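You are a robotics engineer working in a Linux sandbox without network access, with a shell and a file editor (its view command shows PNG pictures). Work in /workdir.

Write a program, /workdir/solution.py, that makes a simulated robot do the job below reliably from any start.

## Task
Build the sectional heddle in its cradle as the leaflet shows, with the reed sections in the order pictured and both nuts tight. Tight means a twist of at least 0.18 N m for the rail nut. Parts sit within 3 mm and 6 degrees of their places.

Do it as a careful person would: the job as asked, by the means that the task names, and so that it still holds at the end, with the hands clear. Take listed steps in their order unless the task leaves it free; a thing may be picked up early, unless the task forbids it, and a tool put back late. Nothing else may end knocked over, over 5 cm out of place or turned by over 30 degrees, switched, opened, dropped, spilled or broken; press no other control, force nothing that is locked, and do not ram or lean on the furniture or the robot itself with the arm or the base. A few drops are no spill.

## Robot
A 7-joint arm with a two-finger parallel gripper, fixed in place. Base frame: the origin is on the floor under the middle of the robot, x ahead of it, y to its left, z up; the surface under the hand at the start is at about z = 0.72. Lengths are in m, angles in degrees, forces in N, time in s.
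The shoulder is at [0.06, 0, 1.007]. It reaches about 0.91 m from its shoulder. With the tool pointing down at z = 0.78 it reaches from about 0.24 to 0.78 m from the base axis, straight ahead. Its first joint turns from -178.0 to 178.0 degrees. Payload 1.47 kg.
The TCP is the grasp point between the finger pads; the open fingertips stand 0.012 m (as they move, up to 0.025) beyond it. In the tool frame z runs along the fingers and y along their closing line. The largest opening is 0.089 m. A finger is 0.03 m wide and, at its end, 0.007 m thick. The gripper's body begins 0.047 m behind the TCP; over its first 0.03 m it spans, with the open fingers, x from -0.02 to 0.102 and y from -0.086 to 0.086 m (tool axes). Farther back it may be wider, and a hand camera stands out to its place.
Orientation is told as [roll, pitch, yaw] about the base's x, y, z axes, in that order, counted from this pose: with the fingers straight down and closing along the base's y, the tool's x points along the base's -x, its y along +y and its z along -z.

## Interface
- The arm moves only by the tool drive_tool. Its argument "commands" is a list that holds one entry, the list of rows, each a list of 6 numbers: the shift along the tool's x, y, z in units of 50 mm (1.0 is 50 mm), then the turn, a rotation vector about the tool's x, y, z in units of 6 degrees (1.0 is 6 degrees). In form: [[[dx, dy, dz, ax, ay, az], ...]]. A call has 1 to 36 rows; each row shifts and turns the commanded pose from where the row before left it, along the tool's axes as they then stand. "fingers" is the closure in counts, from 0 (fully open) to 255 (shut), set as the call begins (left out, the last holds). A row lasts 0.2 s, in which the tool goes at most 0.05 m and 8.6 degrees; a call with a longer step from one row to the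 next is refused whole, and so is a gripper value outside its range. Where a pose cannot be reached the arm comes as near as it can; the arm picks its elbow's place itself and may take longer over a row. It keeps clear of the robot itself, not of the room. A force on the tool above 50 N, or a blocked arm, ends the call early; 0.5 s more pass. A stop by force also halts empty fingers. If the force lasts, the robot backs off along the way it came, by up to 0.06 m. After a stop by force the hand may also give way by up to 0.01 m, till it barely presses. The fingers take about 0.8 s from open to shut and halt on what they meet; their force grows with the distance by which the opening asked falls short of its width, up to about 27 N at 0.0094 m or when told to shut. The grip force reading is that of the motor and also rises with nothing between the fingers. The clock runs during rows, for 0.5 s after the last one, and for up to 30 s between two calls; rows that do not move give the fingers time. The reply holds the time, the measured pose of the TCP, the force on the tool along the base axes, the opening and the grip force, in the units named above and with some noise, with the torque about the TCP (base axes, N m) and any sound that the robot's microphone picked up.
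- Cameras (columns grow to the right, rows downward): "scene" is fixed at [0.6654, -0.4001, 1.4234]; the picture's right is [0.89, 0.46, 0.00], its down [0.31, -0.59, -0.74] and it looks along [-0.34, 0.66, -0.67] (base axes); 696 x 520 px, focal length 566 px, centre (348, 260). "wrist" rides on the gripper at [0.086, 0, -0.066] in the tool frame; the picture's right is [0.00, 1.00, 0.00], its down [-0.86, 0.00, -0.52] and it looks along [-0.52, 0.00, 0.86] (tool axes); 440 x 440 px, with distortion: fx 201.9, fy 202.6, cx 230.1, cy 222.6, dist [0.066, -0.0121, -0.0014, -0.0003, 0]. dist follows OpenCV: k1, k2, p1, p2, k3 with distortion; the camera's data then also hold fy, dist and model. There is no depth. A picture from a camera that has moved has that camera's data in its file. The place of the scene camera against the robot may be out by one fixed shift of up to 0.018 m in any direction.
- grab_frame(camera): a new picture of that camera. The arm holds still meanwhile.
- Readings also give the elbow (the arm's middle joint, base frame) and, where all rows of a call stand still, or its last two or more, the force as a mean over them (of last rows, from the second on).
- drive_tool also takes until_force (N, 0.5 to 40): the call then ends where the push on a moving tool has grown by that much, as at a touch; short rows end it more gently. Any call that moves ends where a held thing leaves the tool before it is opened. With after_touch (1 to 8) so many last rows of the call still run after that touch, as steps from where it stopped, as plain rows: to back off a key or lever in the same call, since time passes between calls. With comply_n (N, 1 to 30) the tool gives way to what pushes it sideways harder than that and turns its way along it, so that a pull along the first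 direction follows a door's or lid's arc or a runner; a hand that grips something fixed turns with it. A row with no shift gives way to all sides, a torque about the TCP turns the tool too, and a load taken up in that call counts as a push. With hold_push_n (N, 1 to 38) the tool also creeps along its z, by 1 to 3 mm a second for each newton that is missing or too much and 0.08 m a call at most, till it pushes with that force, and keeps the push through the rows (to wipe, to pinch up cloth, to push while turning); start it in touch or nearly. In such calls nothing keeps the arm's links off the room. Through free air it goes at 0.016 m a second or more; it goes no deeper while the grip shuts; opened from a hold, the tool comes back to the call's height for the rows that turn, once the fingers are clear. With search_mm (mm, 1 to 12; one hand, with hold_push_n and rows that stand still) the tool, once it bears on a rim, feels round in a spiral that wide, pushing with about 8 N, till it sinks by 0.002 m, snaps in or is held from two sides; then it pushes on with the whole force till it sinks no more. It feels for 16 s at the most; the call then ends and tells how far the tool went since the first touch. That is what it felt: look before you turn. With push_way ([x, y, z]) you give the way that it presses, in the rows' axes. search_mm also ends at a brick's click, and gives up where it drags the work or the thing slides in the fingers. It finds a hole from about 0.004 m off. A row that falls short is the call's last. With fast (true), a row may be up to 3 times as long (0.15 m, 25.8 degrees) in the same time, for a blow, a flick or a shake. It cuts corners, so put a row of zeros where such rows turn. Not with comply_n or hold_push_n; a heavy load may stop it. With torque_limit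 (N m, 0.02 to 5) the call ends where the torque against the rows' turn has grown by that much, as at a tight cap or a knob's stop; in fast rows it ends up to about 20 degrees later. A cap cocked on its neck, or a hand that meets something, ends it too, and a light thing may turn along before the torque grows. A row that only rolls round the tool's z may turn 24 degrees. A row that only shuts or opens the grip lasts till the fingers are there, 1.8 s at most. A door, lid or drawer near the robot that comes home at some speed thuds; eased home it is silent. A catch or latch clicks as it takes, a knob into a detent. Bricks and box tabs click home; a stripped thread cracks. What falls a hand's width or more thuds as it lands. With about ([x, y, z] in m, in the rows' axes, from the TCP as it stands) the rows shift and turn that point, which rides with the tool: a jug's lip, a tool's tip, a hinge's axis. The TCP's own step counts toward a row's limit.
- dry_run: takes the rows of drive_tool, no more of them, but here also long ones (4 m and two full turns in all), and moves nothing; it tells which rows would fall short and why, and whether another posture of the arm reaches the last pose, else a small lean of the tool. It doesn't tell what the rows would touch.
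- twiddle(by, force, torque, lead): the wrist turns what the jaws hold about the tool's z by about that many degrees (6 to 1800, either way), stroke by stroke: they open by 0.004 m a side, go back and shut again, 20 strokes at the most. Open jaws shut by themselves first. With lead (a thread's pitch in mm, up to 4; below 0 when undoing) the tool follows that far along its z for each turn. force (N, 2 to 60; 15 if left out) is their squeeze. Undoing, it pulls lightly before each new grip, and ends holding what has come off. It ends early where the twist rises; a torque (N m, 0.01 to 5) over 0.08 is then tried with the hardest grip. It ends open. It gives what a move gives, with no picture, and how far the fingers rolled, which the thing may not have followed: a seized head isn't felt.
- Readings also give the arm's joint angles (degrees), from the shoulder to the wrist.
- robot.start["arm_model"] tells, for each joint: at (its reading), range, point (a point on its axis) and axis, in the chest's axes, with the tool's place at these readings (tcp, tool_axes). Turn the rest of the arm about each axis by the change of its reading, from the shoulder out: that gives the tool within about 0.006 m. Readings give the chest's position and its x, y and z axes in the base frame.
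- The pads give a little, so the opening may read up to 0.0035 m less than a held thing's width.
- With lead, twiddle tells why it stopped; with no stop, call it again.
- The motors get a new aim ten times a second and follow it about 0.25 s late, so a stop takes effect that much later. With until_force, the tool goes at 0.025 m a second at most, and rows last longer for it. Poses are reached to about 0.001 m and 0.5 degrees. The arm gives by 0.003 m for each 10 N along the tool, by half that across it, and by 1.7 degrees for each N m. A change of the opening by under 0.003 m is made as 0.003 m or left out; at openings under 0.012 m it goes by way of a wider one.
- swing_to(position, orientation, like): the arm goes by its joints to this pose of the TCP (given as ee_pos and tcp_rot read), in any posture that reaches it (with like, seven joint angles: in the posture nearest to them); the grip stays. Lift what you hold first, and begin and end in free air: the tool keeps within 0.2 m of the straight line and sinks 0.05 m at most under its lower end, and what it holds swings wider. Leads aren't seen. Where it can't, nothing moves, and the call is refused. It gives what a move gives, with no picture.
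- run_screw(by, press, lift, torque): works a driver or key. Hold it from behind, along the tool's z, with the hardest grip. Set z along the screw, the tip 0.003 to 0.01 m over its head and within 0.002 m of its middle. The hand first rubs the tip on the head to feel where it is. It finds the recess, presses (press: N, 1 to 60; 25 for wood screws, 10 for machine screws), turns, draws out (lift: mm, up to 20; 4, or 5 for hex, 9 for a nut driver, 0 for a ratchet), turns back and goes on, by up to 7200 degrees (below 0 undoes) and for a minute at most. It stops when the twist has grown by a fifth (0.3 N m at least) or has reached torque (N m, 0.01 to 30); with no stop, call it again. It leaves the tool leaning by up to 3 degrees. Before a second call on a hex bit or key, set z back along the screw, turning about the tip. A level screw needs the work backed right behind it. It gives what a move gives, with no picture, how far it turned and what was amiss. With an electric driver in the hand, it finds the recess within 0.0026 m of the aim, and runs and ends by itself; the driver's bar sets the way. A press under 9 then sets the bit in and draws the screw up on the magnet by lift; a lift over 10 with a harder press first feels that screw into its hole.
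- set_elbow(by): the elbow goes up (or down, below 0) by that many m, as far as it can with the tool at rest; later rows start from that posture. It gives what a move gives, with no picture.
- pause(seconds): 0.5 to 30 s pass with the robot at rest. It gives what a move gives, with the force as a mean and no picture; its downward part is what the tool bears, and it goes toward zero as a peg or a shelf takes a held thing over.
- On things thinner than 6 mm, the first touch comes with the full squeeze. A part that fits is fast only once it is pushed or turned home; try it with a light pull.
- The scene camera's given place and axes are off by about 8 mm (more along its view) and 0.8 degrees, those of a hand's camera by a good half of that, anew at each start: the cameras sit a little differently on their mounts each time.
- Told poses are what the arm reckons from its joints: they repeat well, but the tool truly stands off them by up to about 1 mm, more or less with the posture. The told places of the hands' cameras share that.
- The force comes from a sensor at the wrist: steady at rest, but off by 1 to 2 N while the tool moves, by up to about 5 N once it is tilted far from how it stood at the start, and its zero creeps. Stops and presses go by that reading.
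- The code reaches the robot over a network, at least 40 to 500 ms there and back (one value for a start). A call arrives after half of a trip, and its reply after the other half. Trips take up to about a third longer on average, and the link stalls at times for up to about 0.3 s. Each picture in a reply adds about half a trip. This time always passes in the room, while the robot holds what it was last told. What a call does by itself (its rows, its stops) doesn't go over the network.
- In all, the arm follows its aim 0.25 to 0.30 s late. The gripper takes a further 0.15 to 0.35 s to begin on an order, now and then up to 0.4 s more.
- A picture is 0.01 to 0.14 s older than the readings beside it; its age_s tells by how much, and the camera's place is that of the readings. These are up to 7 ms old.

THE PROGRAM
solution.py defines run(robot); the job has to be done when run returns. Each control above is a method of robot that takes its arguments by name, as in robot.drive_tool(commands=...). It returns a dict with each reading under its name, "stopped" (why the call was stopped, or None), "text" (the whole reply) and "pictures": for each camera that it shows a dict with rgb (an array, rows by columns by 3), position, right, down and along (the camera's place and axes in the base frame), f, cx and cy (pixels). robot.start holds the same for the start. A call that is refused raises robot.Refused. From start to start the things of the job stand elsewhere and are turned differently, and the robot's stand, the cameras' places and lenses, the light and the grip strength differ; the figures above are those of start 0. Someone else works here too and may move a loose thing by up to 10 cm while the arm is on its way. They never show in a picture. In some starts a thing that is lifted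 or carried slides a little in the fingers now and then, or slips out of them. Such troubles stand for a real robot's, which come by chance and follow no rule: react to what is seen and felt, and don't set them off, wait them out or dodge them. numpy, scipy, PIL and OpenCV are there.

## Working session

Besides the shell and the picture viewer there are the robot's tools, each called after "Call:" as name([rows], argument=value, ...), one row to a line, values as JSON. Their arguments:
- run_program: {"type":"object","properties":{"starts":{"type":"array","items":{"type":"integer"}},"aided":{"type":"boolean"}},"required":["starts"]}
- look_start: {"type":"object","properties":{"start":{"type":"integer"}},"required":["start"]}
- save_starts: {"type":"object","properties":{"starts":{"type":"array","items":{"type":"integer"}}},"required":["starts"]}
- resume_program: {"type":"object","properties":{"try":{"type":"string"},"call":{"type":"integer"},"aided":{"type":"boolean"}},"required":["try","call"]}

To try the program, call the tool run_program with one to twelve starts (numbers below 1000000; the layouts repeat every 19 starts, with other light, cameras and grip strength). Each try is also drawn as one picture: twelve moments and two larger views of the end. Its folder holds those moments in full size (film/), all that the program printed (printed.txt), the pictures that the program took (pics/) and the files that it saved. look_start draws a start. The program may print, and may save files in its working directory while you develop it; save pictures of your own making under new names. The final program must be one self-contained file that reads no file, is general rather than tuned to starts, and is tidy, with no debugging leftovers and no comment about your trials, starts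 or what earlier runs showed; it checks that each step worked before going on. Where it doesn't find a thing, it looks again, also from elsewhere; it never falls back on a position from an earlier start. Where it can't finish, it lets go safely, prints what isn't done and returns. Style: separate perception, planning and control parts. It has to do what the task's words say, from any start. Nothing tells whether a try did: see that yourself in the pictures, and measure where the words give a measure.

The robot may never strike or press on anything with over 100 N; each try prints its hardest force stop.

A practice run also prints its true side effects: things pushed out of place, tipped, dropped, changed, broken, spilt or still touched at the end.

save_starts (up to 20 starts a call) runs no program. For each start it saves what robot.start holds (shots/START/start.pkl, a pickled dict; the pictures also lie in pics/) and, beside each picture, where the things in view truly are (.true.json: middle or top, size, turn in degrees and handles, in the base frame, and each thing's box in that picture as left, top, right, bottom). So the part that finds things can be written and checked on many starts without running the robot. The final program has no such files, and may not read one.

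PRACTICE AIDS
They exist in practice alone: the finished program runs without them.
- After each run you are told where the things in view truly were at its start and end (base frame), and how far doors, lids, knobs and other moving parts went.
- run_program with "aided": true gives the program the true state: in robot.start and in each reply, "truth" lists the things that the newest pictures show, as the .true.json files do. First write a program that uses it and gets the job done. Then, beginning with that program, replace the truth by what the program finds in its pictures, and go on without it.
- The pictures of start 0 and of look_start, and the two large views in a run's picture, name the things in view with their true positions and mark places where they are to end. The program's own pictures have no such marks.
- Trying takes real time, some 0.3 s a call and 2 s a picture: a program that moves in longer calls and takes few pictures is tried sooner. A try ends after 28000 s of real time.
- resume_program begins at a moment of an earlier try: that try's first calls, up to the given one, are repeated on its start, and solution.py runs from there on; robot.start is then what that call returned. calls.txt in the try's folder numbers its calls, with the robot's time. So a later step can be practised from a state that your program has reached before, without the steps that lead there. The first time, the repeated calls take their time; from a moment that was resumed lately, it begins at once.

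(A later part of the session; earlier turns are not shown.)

```bash
cd /workdir && cat src/a_head.py src/e_plan.py
```

```text
"""Builds the sectional heddle in its cradle, following the leaflet.

The file has five parts: geometry, part models, perception, planning and control; the job itself
comes last. Lengths are in metres and poses are 4 x 4 matrices in the robot's base frame.
"""
import collections
import contextlib
import functools
import itertools

import cv2
import numpy as np
from scipy import fft, ndimage
from scipy.optimize import least_squares, linear_sum_assignment
from scipy.spatial import ConvexHull, cKDTree
from scipy.spatial.transform import Rotation

MM = 0.001
DEG = np.pi / 180
inv = np.linalg.inv
norm = np.linalg.norm


# ======================================================================================
# Geometry
# ======================================================================================

def frame(axes=None, origin=(0, 0, 0)):
    pose = np.eye(4)
    if axes is not None:
        pose[:3, :3] = axes
    pose[:3, 3] = origin
    return pose


def shift(x=0.0, y=0.0, z=0.0):
    return frame(origin=(x, y, z))


def turn(axis, angle):
    return frame(Rotation.from_euler(axis, angle).as_matrix())


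def twist(vector):
    """The pose for a shift and a rotation vector."""
    return frame(Rotation.from_rotvec(vector[3:]).as_matrix(), vector[:3])


def untwist(pose):
    return np.r_[pose[:3, 3], Rotation.from_matrix(pose[:3, :3]).as_rotvec()]


def moved(pose, points):
    return np.asarray(points) @ pose[:3, :3].T + pose[:3, 3]


def unit(vectors):
    return vectors / np.maximum(norm(vectors, axis=-1, keepdims=True), 1e-12)


def wrap(angle):
    return (angle + np.pi) % (2 * np.pi) - np.pi


def heading(pose):
    return np.arctan2(pose[1, 0], pose[0, 0])


def lean(pose):
    return np.arccos(np.clip(pose[2, 2], -1, 1))


def upright(x, y, z, yaw=0.0):
    return shift(x, y, z) @ turn("z", yaw)


def levelled(pose):
    return upright(*pose[:3, 3], heading(pose))


def distance(a, b):
    return norm(a[:3, 3] - b[:3, 3])


def dome(step):
    """Turns that point the x axis level or upward, spread evenly."""
    return [turn("z", yaw) @ turn("y", -rise) for rise in np.arange(0, np.pi / 2 + 1e-6, step)
            for yaw in np.linspace(0, 2 * np.pi, int(2 * np.pi * np.cos(rise) / step) + 1, False)]


class Solid:
    """A convex body, given by its corners."""

    def __init__(self, corners):
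        self.corners = np.array(corners, float)
        hull = ConvexHull(self.corners)
        self.planes = np.unique(hull.equations.round(7), axis=0)
        self.middle, self.volume = self.corners.mean(0), hull.volume
        self.radius = norm(self.corners - self.middle, axis=1).max()

    def clearance(self, points):
        return (points @ self.planes[:, :3].T + self.planes[:, 3]).max(1)

    def hides(self, points, eye, margin):
        """Which of the points the body, grown by the margin, hides from the eye."""
        start = points @ self.planes[:, :3].T + self.planes[:, 3] - margin
        slope = (eye - points) @ self.planes[:, :3].T
        crossing = -start / np.where(np.abs(slope) < 1e-12, 1e-12, slope)
        enter = np.where(slope < 0, crossing, 0).max(1)
        leave = np.where(slope >= 0, crossing, 1).min(1)
        return np.maximum(enter, 0) < np.minimum(leave, 1)

    def skin(self, spacing=5 * MM):
        """Points along all lines between the corners."""
        lines = [np.linspace(a, b, int(norm(b - a) / spacing) + 2)
                 for a, b in itertools.combinations(self.corners, 2)]
        return np.vstack(lines)

    def cloud(self, spacing=5 * MM):
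        """Points all over the body's surface."""
        bounds = zip(self.corners.min(0), self.corners.max(0))
        ranges = [np.linspace(a, b, int((b - a) / spacing) + 2) for a, b in bounds]
        grid = np.stack(np.meshgrid(*ranges), -1).reshape(-1, 3)
        depth = self.clearance(grid)
        return np.vstack([grid[(depth < 1e-6) & (depth > -spacing)], self.skin(spacing)])


def block(xs, ys, zs):
    return list(itertools.product(xs, ys, zs))


def span(half, middle=0.0):
    return middle - half, middle + half


# ======================================================================================
# Planning
# ======================================================================================

CRUISE_HEIGHT, TIP_WAY = 1.08, 15 * MM


class Kinematics:
    """The arm's joints, for telling which poses it reaches with its elbow up."""

    def __init__(self, start):
        model = start["arm_model"]
        chest = frame(np.array(start["chest axes"]).T, start["chest position"])
        self.zero, self.limits = np.array(model["at"]) * DEG, np.array(model["range"]) * DEG
        self.points = moved(chest, model["point"])
        self.axes = unit(np.array(model["axis"]) @ chest[:3, :3].T)
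        self.tool = chest @ frame(Rotation.from_matrix(np.array(model["tool_axes"]).T).as_matrix(), model["tcp"])
        self.shoulder = self.points[0]

    def forward(self, joints):
        pose, axes, points = np.eye(4), [], []
        for axis, point, angle in zip(self.axes, self.points, joints - self.zero):
            axes.append(pose[:3, :3] @ axis)
            points.append(moved(pose, point))
            spin = cv2.Rodrigues(axis * angle)[0]
            pose = pose @ frame(spin, point - spin @ point)
        pose = pose @ self.tool
        return pose, np.c_[np.cross(axes, pose[:3, 3] - np.array(points)), axes].T

    def solve(self, pose):
        """Joint angles for the pose, or None if it is out of reach."""
        out = pose[:2, 3] - self.shoulder[:2]
        bearing = np.arctan2(out[1], out[0])
        joints = np.array([bearing, 20 * DEG, 0, 100 * DEG, 0, 60 * DEG, wrap(bearing - heading(pose))])
        used = [0, 1, 3, 4, 5, 6]
        for _ in range(30):
            now, jacobian = self.forward(joints)
            miss = np.r_[pose[:3, 3] - now[:3, 3], cv2.Rodrigues(pose[:3, :3] @ now[:3, :3].T)[0].ravel()]
            if norm(miss) < 5e-4:
                return wrap(joints)
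            jacobian = jacobian[:, used]
            step = np.linalg.solve(jacobian.T @ jacobian + 1e-4 * np.eye(6), jacobian.T @ miss)
            joints[used] += step / max(1, np.abs(step).max() / 0.4)
        return None

    def reaches(self, pose, least_bend=40 * DEG):
        joints = self.solve(pose)
        return (joints is not None and joints[3] > least_bend and joints[5] > 12 * DEG
                and (np.minimum(joints - self.limits[:, 0], self.limits[:, 1] - joints) > 15 * DEG).all())

    def spin(self, start, end):
        """How far the hand turns about the vertical on the way from one set of joint angles to another."""
        yaws = np.unwrap([attitude(self.forward(joints)[0])[2] for joints in np.linspace(start, end, 9)])
        return yaws[-1] - yaws[0]

    def drawn_in(self, pose):
        """The pose, shifted toward the robot as far as is needed to reach it."""
        inward = unit(self.shoulder[:2] - pose[:2, 3])
        for step in np.arange(0, 0.25, 0.01):
            nearer = shift(*(inward * step)) @ pose
            joints = self.solve(nearer)
            if joints is not None and joints[3] > 38 * DEG:
                return nearer
        return pose


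def hand_pose(place, yaw=0.0, tilt=0.0):
    """The tool pointing down at a place. At yaw 0 its camera is on the place's -x side; a tilt raises the camera."""
    return place @ turn("z", yaw) @ TOOL_DOWN @ turn("y", tilt)


def slant(tool):
    return np.pi - lean(tool)


def attitude(tool):
    """How the hand is turned: its tilt from plumb as a level rotation vector, then its yaw."""
    _, _, z, w = Rotation.from_matrix((tool @ inv(TOOL_DOWN))[:3, :3]).as_quat()
    yaw = wrap(2 * np.arctan2(z, w))
    return np.r_[untwist(tool @ inv(turn("z", yaw) @ TOOL_DOWN))[3:5], yaw]


def bearing_of(pose):
    return np.arctan2(pose[1, 3], pose[0, 3])


def lookout_pose(bearing):
    """A high view on one side of the robot."""
    return hand_pose(turn("z", bearing) @ shift(0.42, 0, CRUISE_HEIGHT), -90 * DEG)


def survey_poses(cradle, variant):
    """Views along the table from both ends, varied enough to calibrate the hand's camera."""
    cradle = cradle @ shift(0.025 * np.sin(2.4 * variant), 0.02 * (np.cos(2.4 * variant) - 1))
    stations = [(-0.31, -0.04, 0.20, 0, 15), (-0.17, 0.02, 0.18, 0, -18), (-0.06, 0.06, 0.23, 0, 22),
                (0.06, 0.06, 0.23, 0, 22), (0.05, -0.09, 0.18, 0, 15), (0.22, 0.0, 0.19, 0, 0),
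                (0.26, -0.04, 0.21, -90, 0), (0.31, -0.04, 0.20, 180, 15), (0.17, 0.02, 0.18, 180, -18),
                (-0.02, -0.08, 0.18, 180, 20), (-0.22, 0.0, 0.19, 180, 0), (-0.22, -0.04, 0.21, -90, 0)]
    return [hand_pose(cradle @ shift(x, y, z), yaw * DEG, tilt * DEG) for x, y, z, yaw, tilt in stations]


def inspection_poses(cradle):
    """Slanting views of the heddle's front."""
    return [hand_pose(cradle @ shift(-side * 0.08, -0.09, 0.18), (90 - side * 55) * DEG, -10 * DEG) for side in (-1, 1)]


def turning(start, end, spin):
    """The change of the hand's attitude, with the yaw going the way round that is nearest to the spin."""
    change = attitude(end) - attitude(start)
    return np.r_[change[:2], spin + wrap(change[2] - spin)]


def poses_along(start, end, shares, spin=0.0):
    """The hand's poses at these shares of the straight way."""
    attitudes = attitude(start) + np.outer(shares, turning(start, end, spin))
    origins = start[:3, 3] + np.outer(shares, (end - start)[:3, 3])
    return [twist(np.r_[origin, x, y, 0]) @ turn("z", yaw) @ TOOL_DOWN
            for origin, (x, y, yaw) in zip(origins, attitudes)]


def row_shares(start, end, step, spin):
    """The share of the way that is done after each row, eased at both ends."""
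    *tilt, yaw = turning(start, end, spin)
    length = max(distance(start, end) / step, (norm(tilt) + abs(yaw)) / (8 * DEG))
    speeds = np.r_[0.25, 0.6, np.ones(int(np.ceil(length)) - 1), 0.6, 0.25] if length > 0.5 else np.ones(1)
    return np.cumsum(speeds) / speeds.sum()


def line(start, end, step, spin=0.0):
    return poses_along(start, end, row_shares(start, end, step, spin), spin)


class Terrain:
    """How high the things stand over each spot of the table, in the table's own axes."""

    CELL, HALF = 1.5 * MM, np.array([0.7, 0.45])

    def __init__(self, origin, parts):
        self.to_table, self.grown = inv(origin), {}
        self.heights = np.full((2 * self.HALF[::-1] / self.CELL).astype(int), -1, np.float32)
        for part in parts:
            for solid in part.shape.solids:
                self._add(self.to_table @ part.pose, solid)

    def _add(self, pose, solid):
        corners, planes = moved(pose, solid.corners), solid.planes @ inv(pose)
        cells = self.cells(corners)
        mask = np.zeros(np.ptp(cells, axis=0)[::-1] + 1, np.uint8)
        cells = np.argwhere(cv2.fillConvexPoly(mask, cv2.convexHull(cells - cells.min(0)), 1))[:, ::-1] + cells.min(0)
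        roofs = planes[planes[:, 2] > 0.15]
        tops = (-((cells * self.CELL - self.HALF) @ roofs[:, :2].T + roofs[:, 3]) / roofs[:, 2]).min(1)
        np.maximum.at(self.heights, (cells[:, 1], cells[:, 0]), np.minimum(tops, corners[:, 2].max()))

    def cells(self, points):
        cells = ((points[:, :2] + self.HALF) / self.CELL).round()
        return np.clip(cells, 0, np.array(self.heights.shape[::-1]) - 1).astype(np.int32)

    def height(self, points):
        """How far the lowest of the points is above the table."""
        return moved(self.to_table, points)[:, 2].min()

    def overlap(self, points, margin):
        """How far the points have to rise to keep the margin from all things."""
        if margin not in self.grown:
            size = 2 * round(margin / self.CELL) + 1
            self.grown[margin] = cv2.dilate(self.heights, cv2.getStructuringElement(cv2.MORPH_ELLIPSE, (size, size)))
        points = moved(self.to_table, points)
        columns, rows = self.cells(points).T
        return (self.grown[margin][rows, columns] + margin - points[:, 2]).max()

    def room(self, points):
        """The margin that the points keep to the sides, in coarse steps; half of it will do from above."""
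        for margin in np.array([14, 8, 4, 2]) * MM * (self.height(points) > 0.3 * MM):
            if margin and self.overlap(points, margin) < margin / 2 + 0.5 * MM:
                return margin
        return 0.0

    def route(self, start, end, step, spin, cloud):
        """Rows that rise from the start, cross over all things and finish at or above the end."""
        shares = np.r_[0, row_shares(start, end, step, spin)]
        fine = np.interp(np.arange(3 * len(shares) - 2) / 3, np.arange(len(shares)), shares)
        needs = []
        for pose in poses_along(start, end, fine, spin):
            points = moved(pose, cloud)
            needs.append(pose[2, 3] + max(0, self.overlap(points, 14 * MM), 20 * MM - self.height(points)))
        rows = np.arange(len(shares))
        needs = (np.array(needs) - np.maximum(np.abs(rows[:, None] - np.arange(len(fine)) / 3) - 0.7, 0) * step).max(1)
        heights = np.minimum(np.maximum.accumulate(needs), np.maximum.accumulate(needs[::-1])[::-1])
        poses = [shift(z=z - pose[2, 3]) @ pose for z, pose in zip(heights, poses_along(start, end, shares, spin))]
        return line(start, poses[0], step) + poses[1:]


class Grip:
    """A way to hold a part: the tool's pose in the part's frame, and how much the choice is disliked.

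    The hand comes down the place's z axis, tilted; the place lies between the pads, this deep from their tips."""

    most_roll = 36 * DEG

    def __init__(self, place, width, depth, tilt, cost=0.0, aside=0.0, slack=14 * MM):
        self.pads = np.array([aside, 0, fingertip(width) - depth])
        self.tool = hand_pose(place, 0, tilt) @ shift(*-self.pads)
        self.width, self.opening, self.tilt, self.cost = width, round(min(width + slack, FULL_OPENING), 3), tilt, cost

    @property
    def cloud(self):
        return hand_cloud(self.opening, self.width)

    def clears(self, shape):
        """Whether only the pads touch the part."""
        points, hand = moved(inv(self.tool), shape.cloud), [*HAND_BODY, HAND_CAMERA, *finger_solids(self.opening)]
        return all(solid.clearance(points).min() > 2 * MM for solid in hand)


class RollingGrip(Grip):
    """A shallow grip on the grooved rail, from the face that is so many quarter turns from its top. It leaves
    room for leaning the rail on an edge till it tips over."""

    most_roll = 60 * DEG

    def __init__(self, quarters, yaw, x):
        width, height = np.roll([RAIL_WIDTH, GROOVED_HEIGHT], quarters)
        face = GROOVED_RAIL.rolled(quarters) @ shift(x, 0, (GROOVED_HEIGHT + height) / 2)
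        super().__init__(face @ turn("z", yaw), width, 6 * MM, 0, abs(x) / (30 * MM), slack=5 * MM)
        self.tipping = (52 if width < height else 58) * DEG


def top_grip(x, z, width, depth, yaw, tilt=0.0, cost=0.0):
    return Grip(shift(z=z) @ turn("z", yaw) @ shift(x), width, depth, tilt, cost + abs(tilt) / (5 * DEG) + (tilt < 0))
< truncated lines 365-474 >
...ay), across, way], moved(pose, spot))
            self.tools.append(tool @ shift(z=self.depth - fingertip(self.opening)))
        self.tools.append(pose @ shift(0, -45 * MM, 2 * MM) @ inv(pose) @ self.tools[-1])
        self.tool, self.cloud = self.tools[0], hand_cloud(self.opening)
        self.cost = -spot[2] / (20 * MM) - abs(along) / (3 * DEG)


def alike(a, b):
    difference = untwist(inv(a) @ b)
    return norm(difference[:3]) < 6 * MM and norm(difference[3:]) < 18 * DEG


def on_table(points):
    """Whether points in the cradle's frame lie over the stretch of the table that may be used."""
    return np.abs(points[:, 0]).max() < 0.44 and points[:, 1].min() > -0.16


def gap_between(a, b):
    return cKDTree(moved(a.pose, a.shape.cloud[::5])).query(moved(b.pose, b.shape.cloud[::5]))[0].min()


def summit(shape, pose):
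    """The spot on top of a lying part, over its middle."""
    points = moved(pose, shape.cloud)
    over = points[norm((points - moved(pose, shape.middle))[:, :2], axis=1) < 5 * MM]
    return shift(*moved(pose, shape.middle)[:2], over[:, 2].max())


class Planner:
    """Chooses grips that are clear of all things and within reach, both where a part is and where it goes."""

    def __init__(self, kinematics, bench):
        self.kinematics, self.bench, self.failed_poses = kinematics, bench, []

    def terrain(self, without=None):
        return Terrain(self.bench.origin, [part for part in self.bench.others(without) if not part.held])

    def final_terrain(self, without):
        """The table as it will be when only the nuts are left to fit."""
        seats = [seat for seat in self.bench.seats() if seat.shape is not NUT]
        staying = [part for part in self.bench.others(without) if part.name not in {seat.name for seat in seats}]
        return Terrain(self.bench.origin, staying + seats)

    def strain(self, tool, grip, terrain, rise):
        """How awkward it is to bring the hand to this pose from a little higher; infinite if it cannot be done."""
        roll, wrist = np.arcsin(min(abs(tool[2, 1]), 1)), moved(terrain.to_table @ tool, [0, 0, -0.3])
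        if slant(tool) > 62 * DEG or roll > grip.most_roll or abs(wrist[0]) > 0.56:
            return np.inf
        points = moved(tool, grip.cloud)
        room = terrain.room(points)
        if room and roll > 3 * DEG:
            room = min(room, *[terrain.room(points + way_in(tool) * back) for back in (10 * MM, 35 * MM)])
        if not (room and self.kinematics.reaches(tool) and self.kinematics.reaches(shift(z=rise) @ tool, 30 * DEG)):
            return np.inf
        return 12 * MM / room + (slant(tool) / (30 * DEG)) ** 2

    def usable(self, grips, pose, terrain):
        """Those of the grips that can be taken on a part at this pose, with their costs."""
        for grip in grips:
            strain = self.strain(pose @ grip.tool, grip, terrain, 45 * MM)
            if strain < np.inf and not any(alike(pose @ grip.tool, failed) for failed in self.failed_poses):
                yield grip, grip.cost + strain

    def aside(self, seat):
        """A reed comes down a little away from its neighbour."""
        xs = [moved(inv(seat.pose), reed.pose[:3, 3]) for reed in self.bench.shaped(REED) if seat.shape is REED]
        return shift(x=-4 * MM * sum(np.sign(x[0]) for x in xs if 30 * MM < norm(x) < 60 * MM))

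    def turns(self, seat, grip):
        """The part's possible turns on the seat, with their costs. The camera should look along the heddle."""
        if seat.shape.is_round:
            x, y = grip.tool[:2, 1].round(6) + 0.0
            flips = [np.eye(4)] + [POST.flip] * (seat.shape is POST and grip not in grips_for(POST))
            return [(flip @ turn("z", k * np.pi / 4 + np.arctan2(x, y)), 2 * (k % 4 > 0))
                    for k in range(8) for flip in flips]
        return [(turned, 3 * (seat.shape is REED and (turned @ grip.tool)[0, 0] > 0))
                for turned in (np.eye(4), turn("z", np.pi))]

    def out_of_sight(self, seat, tool, part):
        """Whether other things hide the seat from the hand's camera."""
        mouth, eye = moved(seat.pose, [[0, 0, seat.guided + 5 * MM]]), (tool @ CAMERA_ON_TOOL)[:3, 3]
        return any(solid.hides(moved(inv(other.pose), mouth), moved(inv(other.pose), eye), 0)[0]
                   for other in self.bench.others(part) for solid in other.shape.solids)

    def choose(self, part, grips, seats, hand):
        """The best plan for bringing the part to one of the seats, or None."""
        terrain, best, least = self.terrain(part), None, np.inf
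        for grip, cost in self.usable(grips, part.pose, terrain):
            if grip.cost + 2 > least:
                break
            tool = part.pose @ grip.tool
            for seat in seats:
                for turned, dislike in self.turns(seat, grip):
                    there = seat.reached @ turned @ grip.tool
                    spins = wrap(np.diff([heading(pose) for pose in (hand, tool, there)]))
                    total = cost + dislike + np.abs(spins).sum() / np.pi
                    total += distance(tool, there) / 0.2 * (len(seats) > 1)
                    if total + 0.8 < least and abs(there[2, 1]) < 0.05:
                        total += self.strain(there, grip, terrain, seat.guided + 20 * MM)
                        total += 15 * (len(seats) > 1 and self.out_of_sight(seat, there, part))
                        if total < least:
                            best, least = Plan(part, grip, seat, turned, self.aside(seat)), total
        return best

    def fitting(self, part, seat, hand):
        """A plan that brings the part to its place in the heddle, or None."""
        grips = grips_for(part.shape)
        if part.shape is NUT:
            grips = STRAIGHT_NUT_GRIPS if part.standing else grips + fallen_grips_for(NUT)
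        return self.choose(part, sorted(grips, key=lambda grip: grip.cost), [seat], hand)

    def awkward(self, nut):
        """Whether a standing nut could not be gripped straight when its turn comes."""
        return nut.standing and not any(self.usable(STRAIGHT_NUT_GRIPS, nut.pose, self.final_terrain(nut)))

    def clearings(self, part, rests, margin, drop=0.0):
        """Seats on free spots of the table for a part that rests in one of these ways, the nearest first."""
        cradle, terrain, seats = self.bench.shaped(CRADLE)[0], self.terrain(part), []
        for rest in rests:
            points = moved(rest, part.shape.cloud)
            rest = shift(*-moved(rest, part.shape.middle)[:2], drop - points[:, 2].min()) @ rest
            points = moved(rest, part.shape.cloud)
            for x, y in itertools.product(np.arange(-0.39, 0.4, 0.03), np.arange(-0.145, 0.11, 0.015)):
                if on_table(points + (x, y, 0)) and terrain.overlap(moved(cradle.pose, points + (x, y, 0)), margin) < 0:
                    seats.append(Seat(part.name, part.shape, cradle, shift(x, y) @ rest))
        return sorted(seats, key=lambda seat: distance(seat.pose, part.pose))

    def free_slots(self, part):
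        terrain = self.terrain(part)
        return [slot for slot in self.bench.slots() if terrain.overlap(moved(slot.pose, [[0, 0, 20 * MM]]), 4 * MM) < 0]

    def stands(self, part):
        """Free spots of the table where the part can stand till it is gripped from its top."""
        rests = [turn("z", k * np.pi / 4) for k in range(4 if part.shape is REED else 1)]
        terrain = self.final_terrain(part) if part.shape in (NUT, GROOVED_RAIL) else self.terrain(part)
        grips = [grip for grip in grips_for(part.shape) if not grip.cost]
        seats = self.clearings(part, rests, 24 * MM)
        return [seat for seat in seats[::1 + len(seats) // 50]
                if any(self.usable(grips[::1 + len(grips) // 9], seat.pose, terrain))]

    def relocation(self, part, hand, clear_of=None):
        """A plan that brings a standing part to a better spot, well away from another if that is given; or None."""
        seats = [seat for seat in self.stands(part)
                 if not clear_of or gap_between(seat, clear_of) > gap_between(part, clear_of) + 30 * MM]
        return self.choose(part, grips_for(part.shape), seats, hand)

    def laying(self, part, usable, holders, hand):
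        """A plan that lays a part down so that it can be brought to one of the holders next, or None."""
        terrain = self.terrain(part)
        good = [grip for grip in fallen_grips_for(part.shape) if grip.cost < 2 and any(
            self.strain(seat.reached @ turned @ grip.tool, grip, terrain, seat.guided + 20 * MM) < 8
            for seat in holders for turned, _ in self.turns(seat, grip) if abs((turned @ grip.tool)[2, 1]) < 0.05)]
        rests = [turn("z", k * np.pi / 4) @ inv(ON_FACE if part.shape is REED else ON_SIDE) for k in range(8)]
        drop = 8 * MM * (part.shape is NUT and part.pose[2, 2] < -0.7)
        for seat in self.clearings(part, rests, 16 * MM, drop) if good else []:
            if any(cost < 8 for _, cost in self.usable(good, shift(z=-drop) @ seat.pose, terrain)):
                plan = self.choose(part, usable, [seat], hand)
                if plan:
                    return plan
        return None

    def rolling(self, rail, usable):
        """A plan that leans the grooved rail toward the robot, well inside the table's edge, or None."""
        terrain, ways = self.terrain(rail), []
        for grip in usable:
            plumb = hand_pose(np.eye(4), np.pi * ((terrain.to_table @ rail.pose @ grip.tool)[0, 0] > 0))
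            seats = self.clearings(rail, [turn("x", grip.tipping) @ plumb @ inv(grip.tool)], 24 * MM, 3 * MM)
            for seat in [seat for seat in seats if -0.12 < moved(seat.on_base, rail.shape.middle)[1] < 0]:
                tools = [shift(*self.bench.frontward * way) @ seat.pose @ grip.tool for way in (0, TIP_WAY)]
                ways.append((grip.cost + max(self.strain(tool, grip, terrain, 45 * MM) for tool in tools), grip, seat))
        cost, grip, seat = min(ways, key=lambda way: way[0], default=(np.inf, None, None))
        return Plan(rail, grip, seat, np.eye(4), np.eye(4)) if cost < np.inf else None

    def righting(self, part, seat, hand):
        """A plan that stands a fallen part up, or else lays it down where that can be done next; or None."""
        usable = [grip for grip, _ in self.usable(fallen_grips_for(part.shape), part.pose, self.terrain(part))]
        if not usable:
            return None
        if part.shape is GROOVED_RAIL:
            return self.rolling(part, usable)
        if part.shape is NUT:
            return self.laying(part, usable, [seat], hand)
        for holders in [self.free_slots] * (part.shape is REED) + [self.stands]:
            seats = holders(part)
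            plan = self.choose(part, usable, seats, hand) or self.laying(part, usable, seats[:12], hand)
            if plan:
                return plan
        return None

    def slides(self, part, flat, terrain):
        """The shifts over the table that take a part, without climbing anything, to where it lies flat."""
        propped, landed = moved(part.pose, part.shape.cloud), moved(flat, part.shape.cloud)
        limit = max(terrain.overlap(propped, 0), 0) + 1.5 * MM
        for angle in np.arange(16) * np.pi / 8:
            for length in np.arange(1, 25) * 5 * MM:
                way = self.bench.origin[:3, :2] @ (length * np.cos(angle), length * np.sin(angle))
                if not on_table(moved(terrain.to_table, landed + way)):
                    break
                if terrain.overlap(landed + way, 0) < 0:
                    yield way
                elif terrain.overlap(propped + way, 0) > limit:
                    break

    def dragging(self, part):
        """A drag that takes a hemmed-in part to where the fingers have room, or None."""
        shape, terrain = part.shape, self.terrain(part)
        plumb = np.abs(part.pose[2, :2 if shape in (REED, POST) else 3]).argmax()
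        flat = put_down(shape, part.pose, self.bench.origin, plumb)
        grips = [grip for grip in grips_for(shape) + fallen_grips_for(shape)
                 if grip.cost <= 2 and (flat @ grip.tool)[2, 2] < -0.95 and not grip.tilt]
        hands, ways = [moved(flat @ grip.tool, grip.cloud) for grip in grips[:12]], []
        for way in self.slides(part, flat, terrain):
            room = max([terrain.room(hand + way) for hand in hands], default=0)
            if room > 3 * MM:
                ways.append((12 * MM / room + norm(way) / (25 * MM), way))
        for _, way in sorted(ways, key=lambda pair: pair[0]):
            start, end = summit(shape, part.pose), shift(*way) @ summit(shape, flat)
            for press in PRESSES:
                tools = [spot @ frame(self.bench.origin[:3, :3]) @ press.tool for spot in np.linspace(start, end, 3)]
                if all(self.strain(tool, press, terrain, 45 * MM) < np.inf for tool in tools):
                    return Drag(part, inv(part.pose) @ tools[0], way)
        return None

    def tipping(self, rail):
        """A fork that stands the toppled studded rail up, or None."""
        terrain = self.terrain(rail)
        choices = itertools.product(span(STUD_X), (70, 80, 90), (0, 12, 24), (-50, -40, 40, 50), (-1, 1))
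        forks = [Fork(rail, (x, 0, z * MM), forward * DEG, along * DEG, flip) for x, z, forward, along, flip in choices]
        ways = [(cost + max(self.strain(rail.pose @ tool, fork, terrain, 0) for tool in fork.tools[1::3]), fork)
                for fork, cost in self.usable(forks, rail.pose, terrain)]
        cost, fork = min(ways, key=lambda way: way[0], default=(np.inf, None))
        return fork if cost < np.inf else None

    def making_room(self, part, hand):
        """A plan that takes a loose neighbour away from the part, or None."""
        movable = [other for other in self.bench.loose()
                   if other is not part and other.standing and other.shape in (NUT, GROOVED_RAIL)]
        for other in sorted(movable, key=lambda other: gap_between(part, other)):
            plan = gap_between(part, other) < 50 * MM and self.relocation(other, hand, part)
            if plan:
                return plan
        return None

    def next_step(self, part, seat, hand):
        """What to do next to get the part to its seat: a plan, a drag, a fork, or None."""
        if part.shape is STUDDED_RAIL and lean(part.pose) > 30 * DEG:
            return self.tipping(part)
        plan = self.fitting(part, seat, hand) or (not part.standing and self.righting(part, seat, hand))
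        if plan:
            return plan
        grips = grips_for(part.shape) + fallen_grips_for(part.shape)
        hemmed_in = not any(self.usable(grips, part.pose, self.terrain(part)))
        drag = not (part.standing and part.shape in (REED, POST)) and self.dragging(part)
        return (hemmed_in and drag) or self.making_room(part, hand) or (not part.standing and drag)
```

```bash
cd /workdir && cat src/f_control.py
```

```text
# ======================================================================================
# Control: the arm
# ======================================================================================

STROKE = 110 * DEG


class Setback(Exception):
    """A step did not work out and has to be tried afresh."""


class Arm:
    """Moves the hand in base coordinates and takes pictures."""

    def __init__(self, robot):
        self.robot, self.reply = robot, robot.start
        self.kinematics = Kinematics(robot.start)
        self.hand_camera, self.room_camera = Camera(True), Camera(False)
        self.aim, self.held_width = self.pose, None

    @property
    def pose(self):
        axes = Rotation.from_euler("xyz", self.reply["tcp_rot"], degrees=True).as_matrix()
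        return frame(axes @ TOOL_DOWN[:3, :3], self.reply["ee_pos"])

    @property
    def gap(self):
        return float(np.clip(self.reply["finger_gap"], 0, FULL_OPENING))

    @property
    def force(self):
        return np.array(self.reply["wrist_force"])

    @property
    def torque(self):
        return np.array(self.reply["ft_torque"])

    @property
    def holding(self):
        return self.held_width is not None and abs(self.gap - self.held_width) < 3.5 * MM

    def call(self, control, **arguments):
        try:
            return control(**arguments)
        except self.robot.Refused as refusal:
            raise Setback(f"a call was refused ({refusal})") from None

    def drive(self, rows, **options):
        """One call. Tells whether it was stopped, and raises if that was not asked for or the load is gone."""
        self.reply = self.call(self.robot.drive_tool, commands=[np.round(rows, 6).tolist()], **options)
        stopped = self.reply["stopped"]
        if self.held_width and not self.holding:
            self.aim = self.pose
            raise Setback("the part is not in the fingers")
        if stopped and not {"until_force", "hold_push_n", "torque_limit"} & set(options):
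            self.aim = self.pose
            raise Setback(f"the move ended early ({stopped})")
        if not options and norm(self.force) > 15:
            self.aim = self.pose
            raise Setback("the hand presses on something")
        return bool(stopped)

    def follow(self, path, rest=0, **options):
        """Drives through the poses, one a row, then stands for some rows. Tells whether a touch ended it."""
        path = list(path)
        path += [path[-1] if path else self.aim] * rest
        while path:
            chunk, path = path[:36], path[36:]
            touched = self.drive([untwist(inv(a) @ b) / spreads(50, 50, 50, 6, 6, 6)
                                  for a, b in zip([self.aim] + chunk, chunk)], **options)
            start, self.aim = self.aim, chunk[-1]
            if touched:
                way = unit(self.aim[:3, 3] - start[:3, 3])
                self.aim = shift(*(way * (way @ (self.pose - self.aim)[:3, 3]))) @ self.aim
            miss = untwist(inv(self.aim) @ self.pose)
            if norm(miss[:3]) > 6 * MM or norm(miss[3:]) > 2.5 * DEG:
                self.aim = self.pose
                if not options:
                    raise Setback("the arm falls short of its aim")
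            if touched:
                return True
            path = [self.aim @ inv(chunk[-1]) @ pose for pose in path]
        return False

    def spin_to(self, target):
        """About what turn round the vertical leads to the target, the way that the last joint allows."""
        joints = self.kinematics.solve(target)
        if joints is None or distance(self.aim, target) + norm(turning(self.aim, target, 0)) * 0.1 < 0.03:
            return 0.0
        return self.kinematics.spin(np.array(self.reply["joint angles"]) * DEG, joints)

    def move(self, target, step=0.01, rest=0):
        self.follow(line(self.aim, target, step), rest)

    def rise(self, height, rest=0):
        self.move(shift(z=height) @ self.aim, 0.015, rest)

    def feel(self, targets, force, rest=0):
        """Slow straight moves that end at a touch. Tells whether they did."""
        path = []
        for start, end in zip([self.aim] + targets, targets):
            count = int(np.ceil(distance(start, end) / (5 * MM)))
            path += poses_along(start, end, np.arange(1, count + 1) / count)
        return self.follow(path, rest, until_force=force)

    def sink(self, depth, force, rest=0):
        return self.feel([shift(z=-depth) @ self.aim], force, rest)

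    def open(self, gap):
        counts = np.interp(gap / MM, [0, 18.8, 29.6, 36.8, 54, 71.6, 88.8], [255, 200, 170, 150, 100, 50, 0])
        self.held_width = None
        self.follow([], 3, fingers=int(round(counts)))

    def close(self, width):
        self.held_width = width
        self.follow([], 5, fingers=255)

    def twiddle(self, torque, pitch):
        """Turns a nut down its thread for a while, stroke by stroke."""
        self.held_width = None
        self.reply = self.call(self.robot.twiddle, by=1800, force=15, torque=torque, lead=pitch / MM)
        self.aim = self.pose

    def roll(self, angle, rows, **options):
        return self.follow([self.aim @ turn("z", angle * (k + 1) / rows) for k in range(rows)], **options)

    def wring(self, width, torque, rows):
        """One clockwise stroke with the hardest grip. Tells whether the torque was reached."""
        back = -(STROKE / 2 + self.reply["joint angles"][6] * DEG)
        self.roll(back, 1 + int(abs(back) / (20 * DEG)), rest=2)
        self.close(width)
        reached = self.roll(STROKE, rows, torque_limit=torque)
        self.open(width + 12 * MM)
        self.aim = self.pose
        return reached

    def swing(self, target):
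        """Rises, goes to a pose high over the table and arrives with the elbow up and the wrist bent down."""
        target = self.kinematics.drawn_in(shift(z=CRUISE_HEIGHT - target[2, 3]) @ target)
        joints = self.kinematics.solve(target)
        angles = Rotation.from_matrix(target[:3, :3] @ TOOL_DOWN[:3, :3].T).as_euler("xyz", degrees=True)
        with contextlib.suppress(Setback):
            self.move(self.kinematics.drawn_in(shift(z=max(0, CRUISE_HEIGHT - self.aim[2, 3])) @ self.aim), 0.015)
        if abs(bearing_of(target) - bearing_of(self.aim)) > 90 * DEG:
            self.swing(lookout_pose((bearing_of(target) + bearing_of(self.aim)) / 2))
        with contextlib.suppress(self.robot.Refused):
            if joints is not None:
                self.reply = self.robot.swing_to(position=target[:3, 3].tolist(), orientation=angles.tolist(),
                                                 like=(joints / DEG).tolist())
                self.aim = self.pose
        self.follow(line(self.aim, target, 0.03, self.spin_to(target)), 1)

    def unwind(self):
        """Moves close to the robot can leave its joints wound against each other; a swing undoes that."""
        if abs(self.reply["joint angles"][2]) > 70:
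            print("   unwind", self.reply["joint angles"])  # DEV
            self.swing(lookout_pose(bearing_of(self.aim)))

    def raise_elbow(self):
        """The elbow wanders sideways over many moves; this puts it back on top."""
        if abs(self.reply["joint angles"][2]) > 30:
            print("   elbow", self.reply["joint angles"], self.reply["elbow"], self.reply["ee_pos"])  # DEV
            with contextlib.suppress(self.robot.Refused):
                self.reply = self.robot.set_elbow(by=0.3)
            print("   elbow", self.reply["joint angles"], self.reply["elbow"], self.reply["ee_pos"], self.reply["time"])  # DEV

    def picture(self, camera):
        return self.call(self.robot.grab_frame, camera=camera)["pictures"][camera]

    def look(self):
        """A picture from the hand. The moves that follow are reckoned from the pose that it tells."""
        view = View(self.picture("wrist"), self.hand_camera, self.gap)
        self.aim = view.tool
        return view

    def look_from_room(self):
        return View(self.picture("scene"), self.room_camera, self.gap, self.pose)


# ======================================================================================
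# Control: handling the parts
# ======================================================================================

HOVER, DRAG_FORCE = 3.5 * MM, 4
TIGHT_TORQUE, AMPLE_TORQUE, THREAD_PITCH = 0.18, 0.23, 1 * MM
NUDGES = [(0, 0, 0), (0, 0, 0), (1, 0, 0), (-1, 0, 0), (0, 1, 0), (0, -1, 0), (0, 0, 1), (0, 0, -1),
          (1, 1, 0), (-1, -1, 0), (1, -1, 0), (-1, 1, 0), (2, 0, 0), (-2, 0, 0)]


class Handler:
    """Picks parts up and fits them to their seats, by sight and by touch."""

    def __init__(self, arm, bench, planner):
        self.arm, self.bench, self.planner = arm, bench, planner
        self.hold = self.way_back = None

    def travel(self, target, rest=4):
        """Goes over all things to the target, or to a pose straight above it."""
        arm, step = self.arm, 0.025 if self.hold else 0.033
        cloud = hand_cloud(round(arm.gap + 1 * MM, 3))
        if self.hold:
            cloud = np.vstack([cloud, moved(self.hold.part.pose, self.hold.part.shape.cloud) + (0, 0, 5 * MM)])
        arm.follow(self.planner.terrain().route(arm.aim, target, step, arm.spin_to(target), cloud), rest)

    def tour(self, poses):
        """Takes a picture from each pose, or from as near to it as the arm gets."""
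        views = []
        for pose in poses:
            self.travel(self.arm.kinematics.drawn_in(pose), rest=5)
            self.arm.raise_elbow()
            views.append(self.arm.look())
        return views

    def watch(self):
        view = self.arm.look()
        self.hold.update(view, self.bench.parts)
        return view

    def size_up(self, plan):
        """Looks at a seat that the held part will hide, from where the hand will bring it."""
        self.arm.open(FULL_OPENING)
        pose = plan.seat.pose @ shift(z=plan.seat.guided + 15 * MM) @ plan.turned @ plan.grip.tool
        if not self.bench.confirm(plan.seat.base, self.tour([pose]), AT_KNOWN_HEIGHT):
            raise Setback(f"the {plan.seat.base.name} is not where it was")

    def approach(self, part, grip):
        """Goes near the grip's pose on a part and, if that is loose, checks its place from there."""
        overlap = self.planner.terrain().overlap(moved(self.arm.aim, grip.cloud), 4 * MM)
        if overlap > 0:
            self.arm.rise(overlap)
        self.arm.open(grip.opening)
        back = way_in(part.pose @ grip.tool)
        self.travel(shift(*back * 45 * MM) @ part.pose @ grip.tool)
        self.arm.raise_elbow()
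        view = self.arm.look()
        if part in self.bench.loose() and not self.bench.confirm(part, [view], AT_KNOWN_HEIGHT):
            self.bench.parts.remove(part)
            raise Setback(f"the {part.name} is not where it was")
        near = shift(*back * 35 * MM) @ part.pose @ grip.tool
        self.arm.move(shift(z=max(0, self.arm.aim[2, 3] - near[2, 3] - 10 * MM)) @ near)
        return near

    def reach(self, part, grip):
        """Brings the open fingers round a part and closes them. A grip that fails is not tried again."""
        near, target = self.approach(part, grip), part.pose @ grip.tool
        try:
            if self.arm.feel([near, target], 6):
                if distance(self.arm.aim, target) > 2 * MM:
                    raise Setback(f"the fingers met something on the way to the {part.name}")
                self.arm.rise(1.5 * MM)
            self.arm.close(grip.width)
        except Setback:
            self.planner.failed_poses.append(target)
            self.bench.parts.remove(part)
            raise

    def pick(self, part, grip):
        arm = self.arm
        self.reach(part, grip)
        cradle, socket = self.bench.shaped(CRADLE)[0], {REED: TENON, POST: PEG_HEIGHT}.get(part.shape, 0.0)
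        home = Seat(part.name, part.shape, cradle, inv(cradle.pose) @ part.pose, socket * part.standing)
        self.way_back = Plan(part, grip, home, np.eye(4), np.eye(4))
        if home.guided and part.shape is POST:
            self.bench.parts.append(Part("peg", PEG, part.pose))
        view = arm.look()
        print("   closed", arm.gap, untwist(inv(part.pose @ grip.tool) @ view.tool) / U)  # DEV
        self.hold = Hold(part, grip, view.tool)
        self.hold.update(view, self.bench.parts)
        arm.rise(30 * MM, 3)
        self.watch()

    def aim(self, plan, offset, tolerance):
        """Looks and corrects till the held part is at this offset from its seat."""
        swivel = np.clip(tolerance / plan.part.shape.ends.max(), 0.15 * DEG, 0.6 * DEG)
        for gain in 1.0, 0.7, 0.7, 0.7, 0.7, None:
            view = self.watch()
            self.bench.confirm(plan.seat.base, [view], NEARLY_KNOWN)
            miss = untwist(inv(offset) @ plan.offset_at(view.tool))
            print("   miss", miss / U)  # DEV
            miss[3:] *= np.abs(miss[3:]) > [0.7 * DEG, max(swivel, 0.4 * DEG), swivel]
            if gain is None or (norm(miss[:2]) < tolerance and abs(miss[2]) < 3 * tolerance and not miss[3:].any()):
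                return
            place = plan.seat.pose @ offset
            self.arm.move(place @ inv(twist(gain * miss)) @ inv(place) @ view.tool, rest=2)

    def heights_left(self, plan):
        """How far the two ends of the held part are above its seat."""
        offset = plan.offset_at(self.watch().tool)
        print("   left", untwist(offset) / U, self.arm.reply["wrist_force"], self.arm.reply["ft_torque"])  # DEV
        return moved(offset, plan.part.shape.ends)[:, 2]

    def bring(self, plan):
        """Carries the held part to just over its seat. A long part keeps higher, as its ends may droop."""
        arm, height = self.arm, plan.seat.guided + 12 * MM + 0.09 * plan.part.shape.ends.max()
        self.travel(plan.tool_at(plan.aside @ shift(z=height)))
        reached = plan.offset_at(arm.aim)[2, 3]
        if reached > height + 20 * MM:
            self.aim(plan, plan.aside @ shift(z=reached), 1.5 * MM)
            arm.feel([plan.tool_at(plan.aside @ shift(z=height))], 5, rest=2)
        base, views = plan.seat.base, [self.watch()]
        if not self.bench.confirm(base, views, AT_KNOWN_HEIGHT) and plan is not self.way_back:
            if 0 < support(base, views, self.bench.parts) < 0.6 * BORNE_OUT:
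                self.bench.parts.remove(base)
                raise Setback(f"the {base.name} is not in its place")
        arm.move(plan.tool_at(shift(z=height - 5 * MM)))
        arm.move(plan.tool_at(shift(z=plan.seat.guided + HOVER)), rest=2)

    def pass_rim(self, plan):
        """Tells whether the held part sinks past the rim of its seat. A rail that lands on it with one end
        would swivel in the fingers, so it goes in small steps, and the wrist feels for the twist."""
        arm, torque, steps = self.arm, self.arm.torque, 5 if plan.part.shape in RAILS else 1
        for _ in range(steps):
            touched = arm.sink((HOVER + 8 * MM) / steps, 5, rest=1)
            print("   rim", (arm.torque - torque) @ arm.aim[:3, :3], arm.force) if steps > 1 else None  # DEV
            if plan.part.shape in RAILS and norm(arm.torque - torque) > 0.22:
                return False
            if touched:
                break
        return self.heights_left(plan).max() < plan.seat.guided - 4 * MM

    def press_home(self, plan):
        """Tells the height left, or None if the held part is held up; a nut goes as far as its thread.
        A cocked rail jams, so its higher end is brought down first. Slides along a part and the droop of its
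        ends are hard to see, so one that is well in and goes no further is taken to be home."""
        arm, shape = self.arm, plan.part.shape
        for force in 6, 12, 20:
            offset = plan.offset_at(arm.aim)
            left = moved(offset, shape.ends)[:, 2]
            if shape in RAILS and np.ptp(left) > 4 * MM:
                arm.move(plan.tool_at(upright(*offset[:2, 3], left.min() + 1 * MM, heading(offset))), 3 * MM)
            arm.sink(left.max() + 5 * MM, force)
            height = self.heights_left(plan).max()
            if shape is NUT:
                return height
            if height < (2 * MM if force == 6 else 9 * MM if shape is REED else 4.5 * MM):
                return 0.0
        return None

    def draw_off(self, plan, weight):
        """Lifts the held part off its seat, bit by bit so as not to take the heddle along."""
        arm = self.arm
        while (height := plan.seat.guided + HOVER - plan.offset_at(arm.aim)[2, 3]) > 1 * MM:
            arm.rise(min(height, 6 * MM), 3)
            print("   drawn off", weight, self.arm.force)  # DEV
            if -arm.force[2] > weight + 1.5:
                self.way_back = None
                raise Setback(f"the {plan.part.name} is stuck in its seat")

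    def insert(self, plan):
        """Fits the held part and tells the height left. Where it is held up, it tries a little aside."""
        self.bring(plan)
        for x, y, swivel in np.array(NUDGES) * (1.8 * MM if plan.part.shape is REED else 1.1 * MM):
            self.aim(plan, upright(x, y, plan.seat.guided + HOVER, swivel / STUD_X), 0.6 * MM)
            weight = -self.arm.force[2]
            left = self.press_home(plan) if self.pass_rim(plan) else None
            if left is not None:
                return left
            self.draw_off(plan, weight)
        raise Setback(f"the {plan.part.name} does not go in")

    def set_down(self, plan):
        """Lowers the held part on a spot that does not guide it. Tells the height left."""
        self.travel(shift(z=25 * MM) @ plan.tool_at())
        self.watch()
        self.arm.move(shift(z=max(20 * MM, self.arm.aim[2, 3] - plan.tool_at()[2, 3])) @ plan.tool_at())
        self.arm.feel([shift(z=-5 * MM) @ plan.tool_at()], 4)
        self.arm.rise(1 * MM)
        return 0.0

    def place(self, plan):
        left = self.insert(plan) if plan.seat.guided else self.set_down(plan)
        plan.part.pose, plan.part.held = shift(z=left) @ plan.seat.pose, False
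        self.hold = None

    def drag(self, drag):
        """Presses lightly on a part and takes it along. It has to be found anew afterwards."""
        arm, part = self.arm, drag.part
        near = self.approach(part, drag)
        arm.feel([near, shift(z=-6 * MM) @ part.pose @ drag.tool], DRAG_FORCE)
        self.bench.parts.remove(part)
        arm.follow(line(arm.aim, shift(*drag.way) @ arm.aim, 2.5 * MM),
                   hold_push_n=DRAG_FORCE, push_way=(-arm.aim[2, :3]).tolist())
        arm.aim = arm.pose
        arm.rise(40 * MM)

    def tip(self, fork):
        """Stands the studded rail up by a stud, and draws that end back from what it has toppled off.
        It has to be found anew afterwards."""
        arm, rail = self.arm, fork.part
        near = self.approach(rail, fork)
        *rolling, drawn_back = [rail.pose @ tool for tool in fork.tools]
        self.planner.failed_poses.append(rolling[0])
        self.bench.parts.remove(rail)
        if not arm.feel([near, *rolling], 8):
            arm.close(2 * STUD_RADIUS)
            arm.feel([drawn_back], 8)
            arm.sink(25 * MM, 4)
            arm.open(fork.opening)
        arm.move(shift(*way_in(arm.aim) * 80 * MM) @ arm.aim)

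    def roll_over(self, plan):
        """Leans the grooved rail on an edge and tips it with the upper finger. It has to be found anew afterwards."""
        self.pick(plan.part, plan.grip)
        self.place(plan)
        self.bench.parts.remove(plan.part)
        self.arm.sink(3 * MM, 2)
        self.arm.open(plan.grip.opening)
        self.arm.feel([shift(*self.bench.frontward * TIP_WAY) @ self.arm.aim], 6)

    def withdraw(self, part, grip):
        """Lets go, backs off and checks that the part has stayed, unless it was felt to be tight."""
        self.bench.parts.remove(part)
        self.arm.open(grip.opening)
        for rise in 45 * MM, 30 * MM:
            self.arm.rise(rise, 3)
            if self.bench.shows(part, [self.arm.look()]) or part.tight:
                return self.bench.parts.append(part)
        raise Setback(f"the {part.name} did not stay in place")

    def wring_tight(self, grip):
        """Tells whether the nut is felt to be tight. Weak fingers slip short of the ample torque, but each
        further slow stroke still adds to the margin."""
        if not any(self.arm.wring(grip.width, TIGHT_TORQUE, 14) for _ in range(10)):
            return False
        for _ in range(10):
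            if self.arm.wring(grip.width, AMPLE_TORQUE, 36):
                break
        return True

    def screw(self, nut, seat, grip):
        """Turns the nut between the fingers down till it is tight. Where the picture does not tell its height
        the fingers find out whether it is still there."""
        arm = self.arm
        for _ in range(6):
            arm.twiddle(AMPLE_TORQUE, THREAD_PITCH)
            print("   twiddle", arm.reply["fingers rolled"], arm.reply["strokes"])  # DEV
            nut.pose = seat.pose @ shift(z=1.5 * MM)
            if not self.bench.confirm(nut, [arm.look()], ON_THREAD):
                nut.pose = seat.pose
            print("   nut at", untwist(inv(seat.pose) @ nut.pose) / U, untwist(inv(seat.pose) @ arm.aim @ inv(grip.tool)) / U)  # DEV
            height = max(0.0, (inv(seat.pose) @ nut.pose)[2, 3])
            nut.pose = seat.pose @ shift(z=height)
            place = upright(*nut.pose[:3, 3], heading(arm.aim) - heading(grip.tool))
            arm.move(shift(z=1.5 * MM) @ place @ grip.tool, rest=2)
            if height < 1.5 * MM and self.wring_tight(grip):
                nut.pose, nut.tight = seat.pose, True
                return
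        raise Setback("the nut does not get tight")

    def let_go(self):
        """Puts a part that is still held back where it came from, or else lowers it, and frees the hand."""
        arm = self.arm
        if self.hold and arm.holding and self.way_back:
            with contextlib.suppress(Setback):
                arm.rise(15 * MM, 3)
            with contextlib.suppress(Setback):
                self.watch()
                self.place(self.way_back)
        with contextlib.suppress(Setback):
            if self.hold and arm.holding:
                arm.sink(0.2, 5)
        if self.hold:
            self.bench.parts.remove(self.hold.part)
        self.hold = None
        with contextlib.suppress(Setback):
            arm.open(min(max(arm.gap, arm.held_width or 0) + 12 * MM * bool(arm.held_width), FULL_OPENING))
            arm.rise(max(0.0, self.bench.origin[2, 3] + 0.19 - arm.aim[2, 3]))
```

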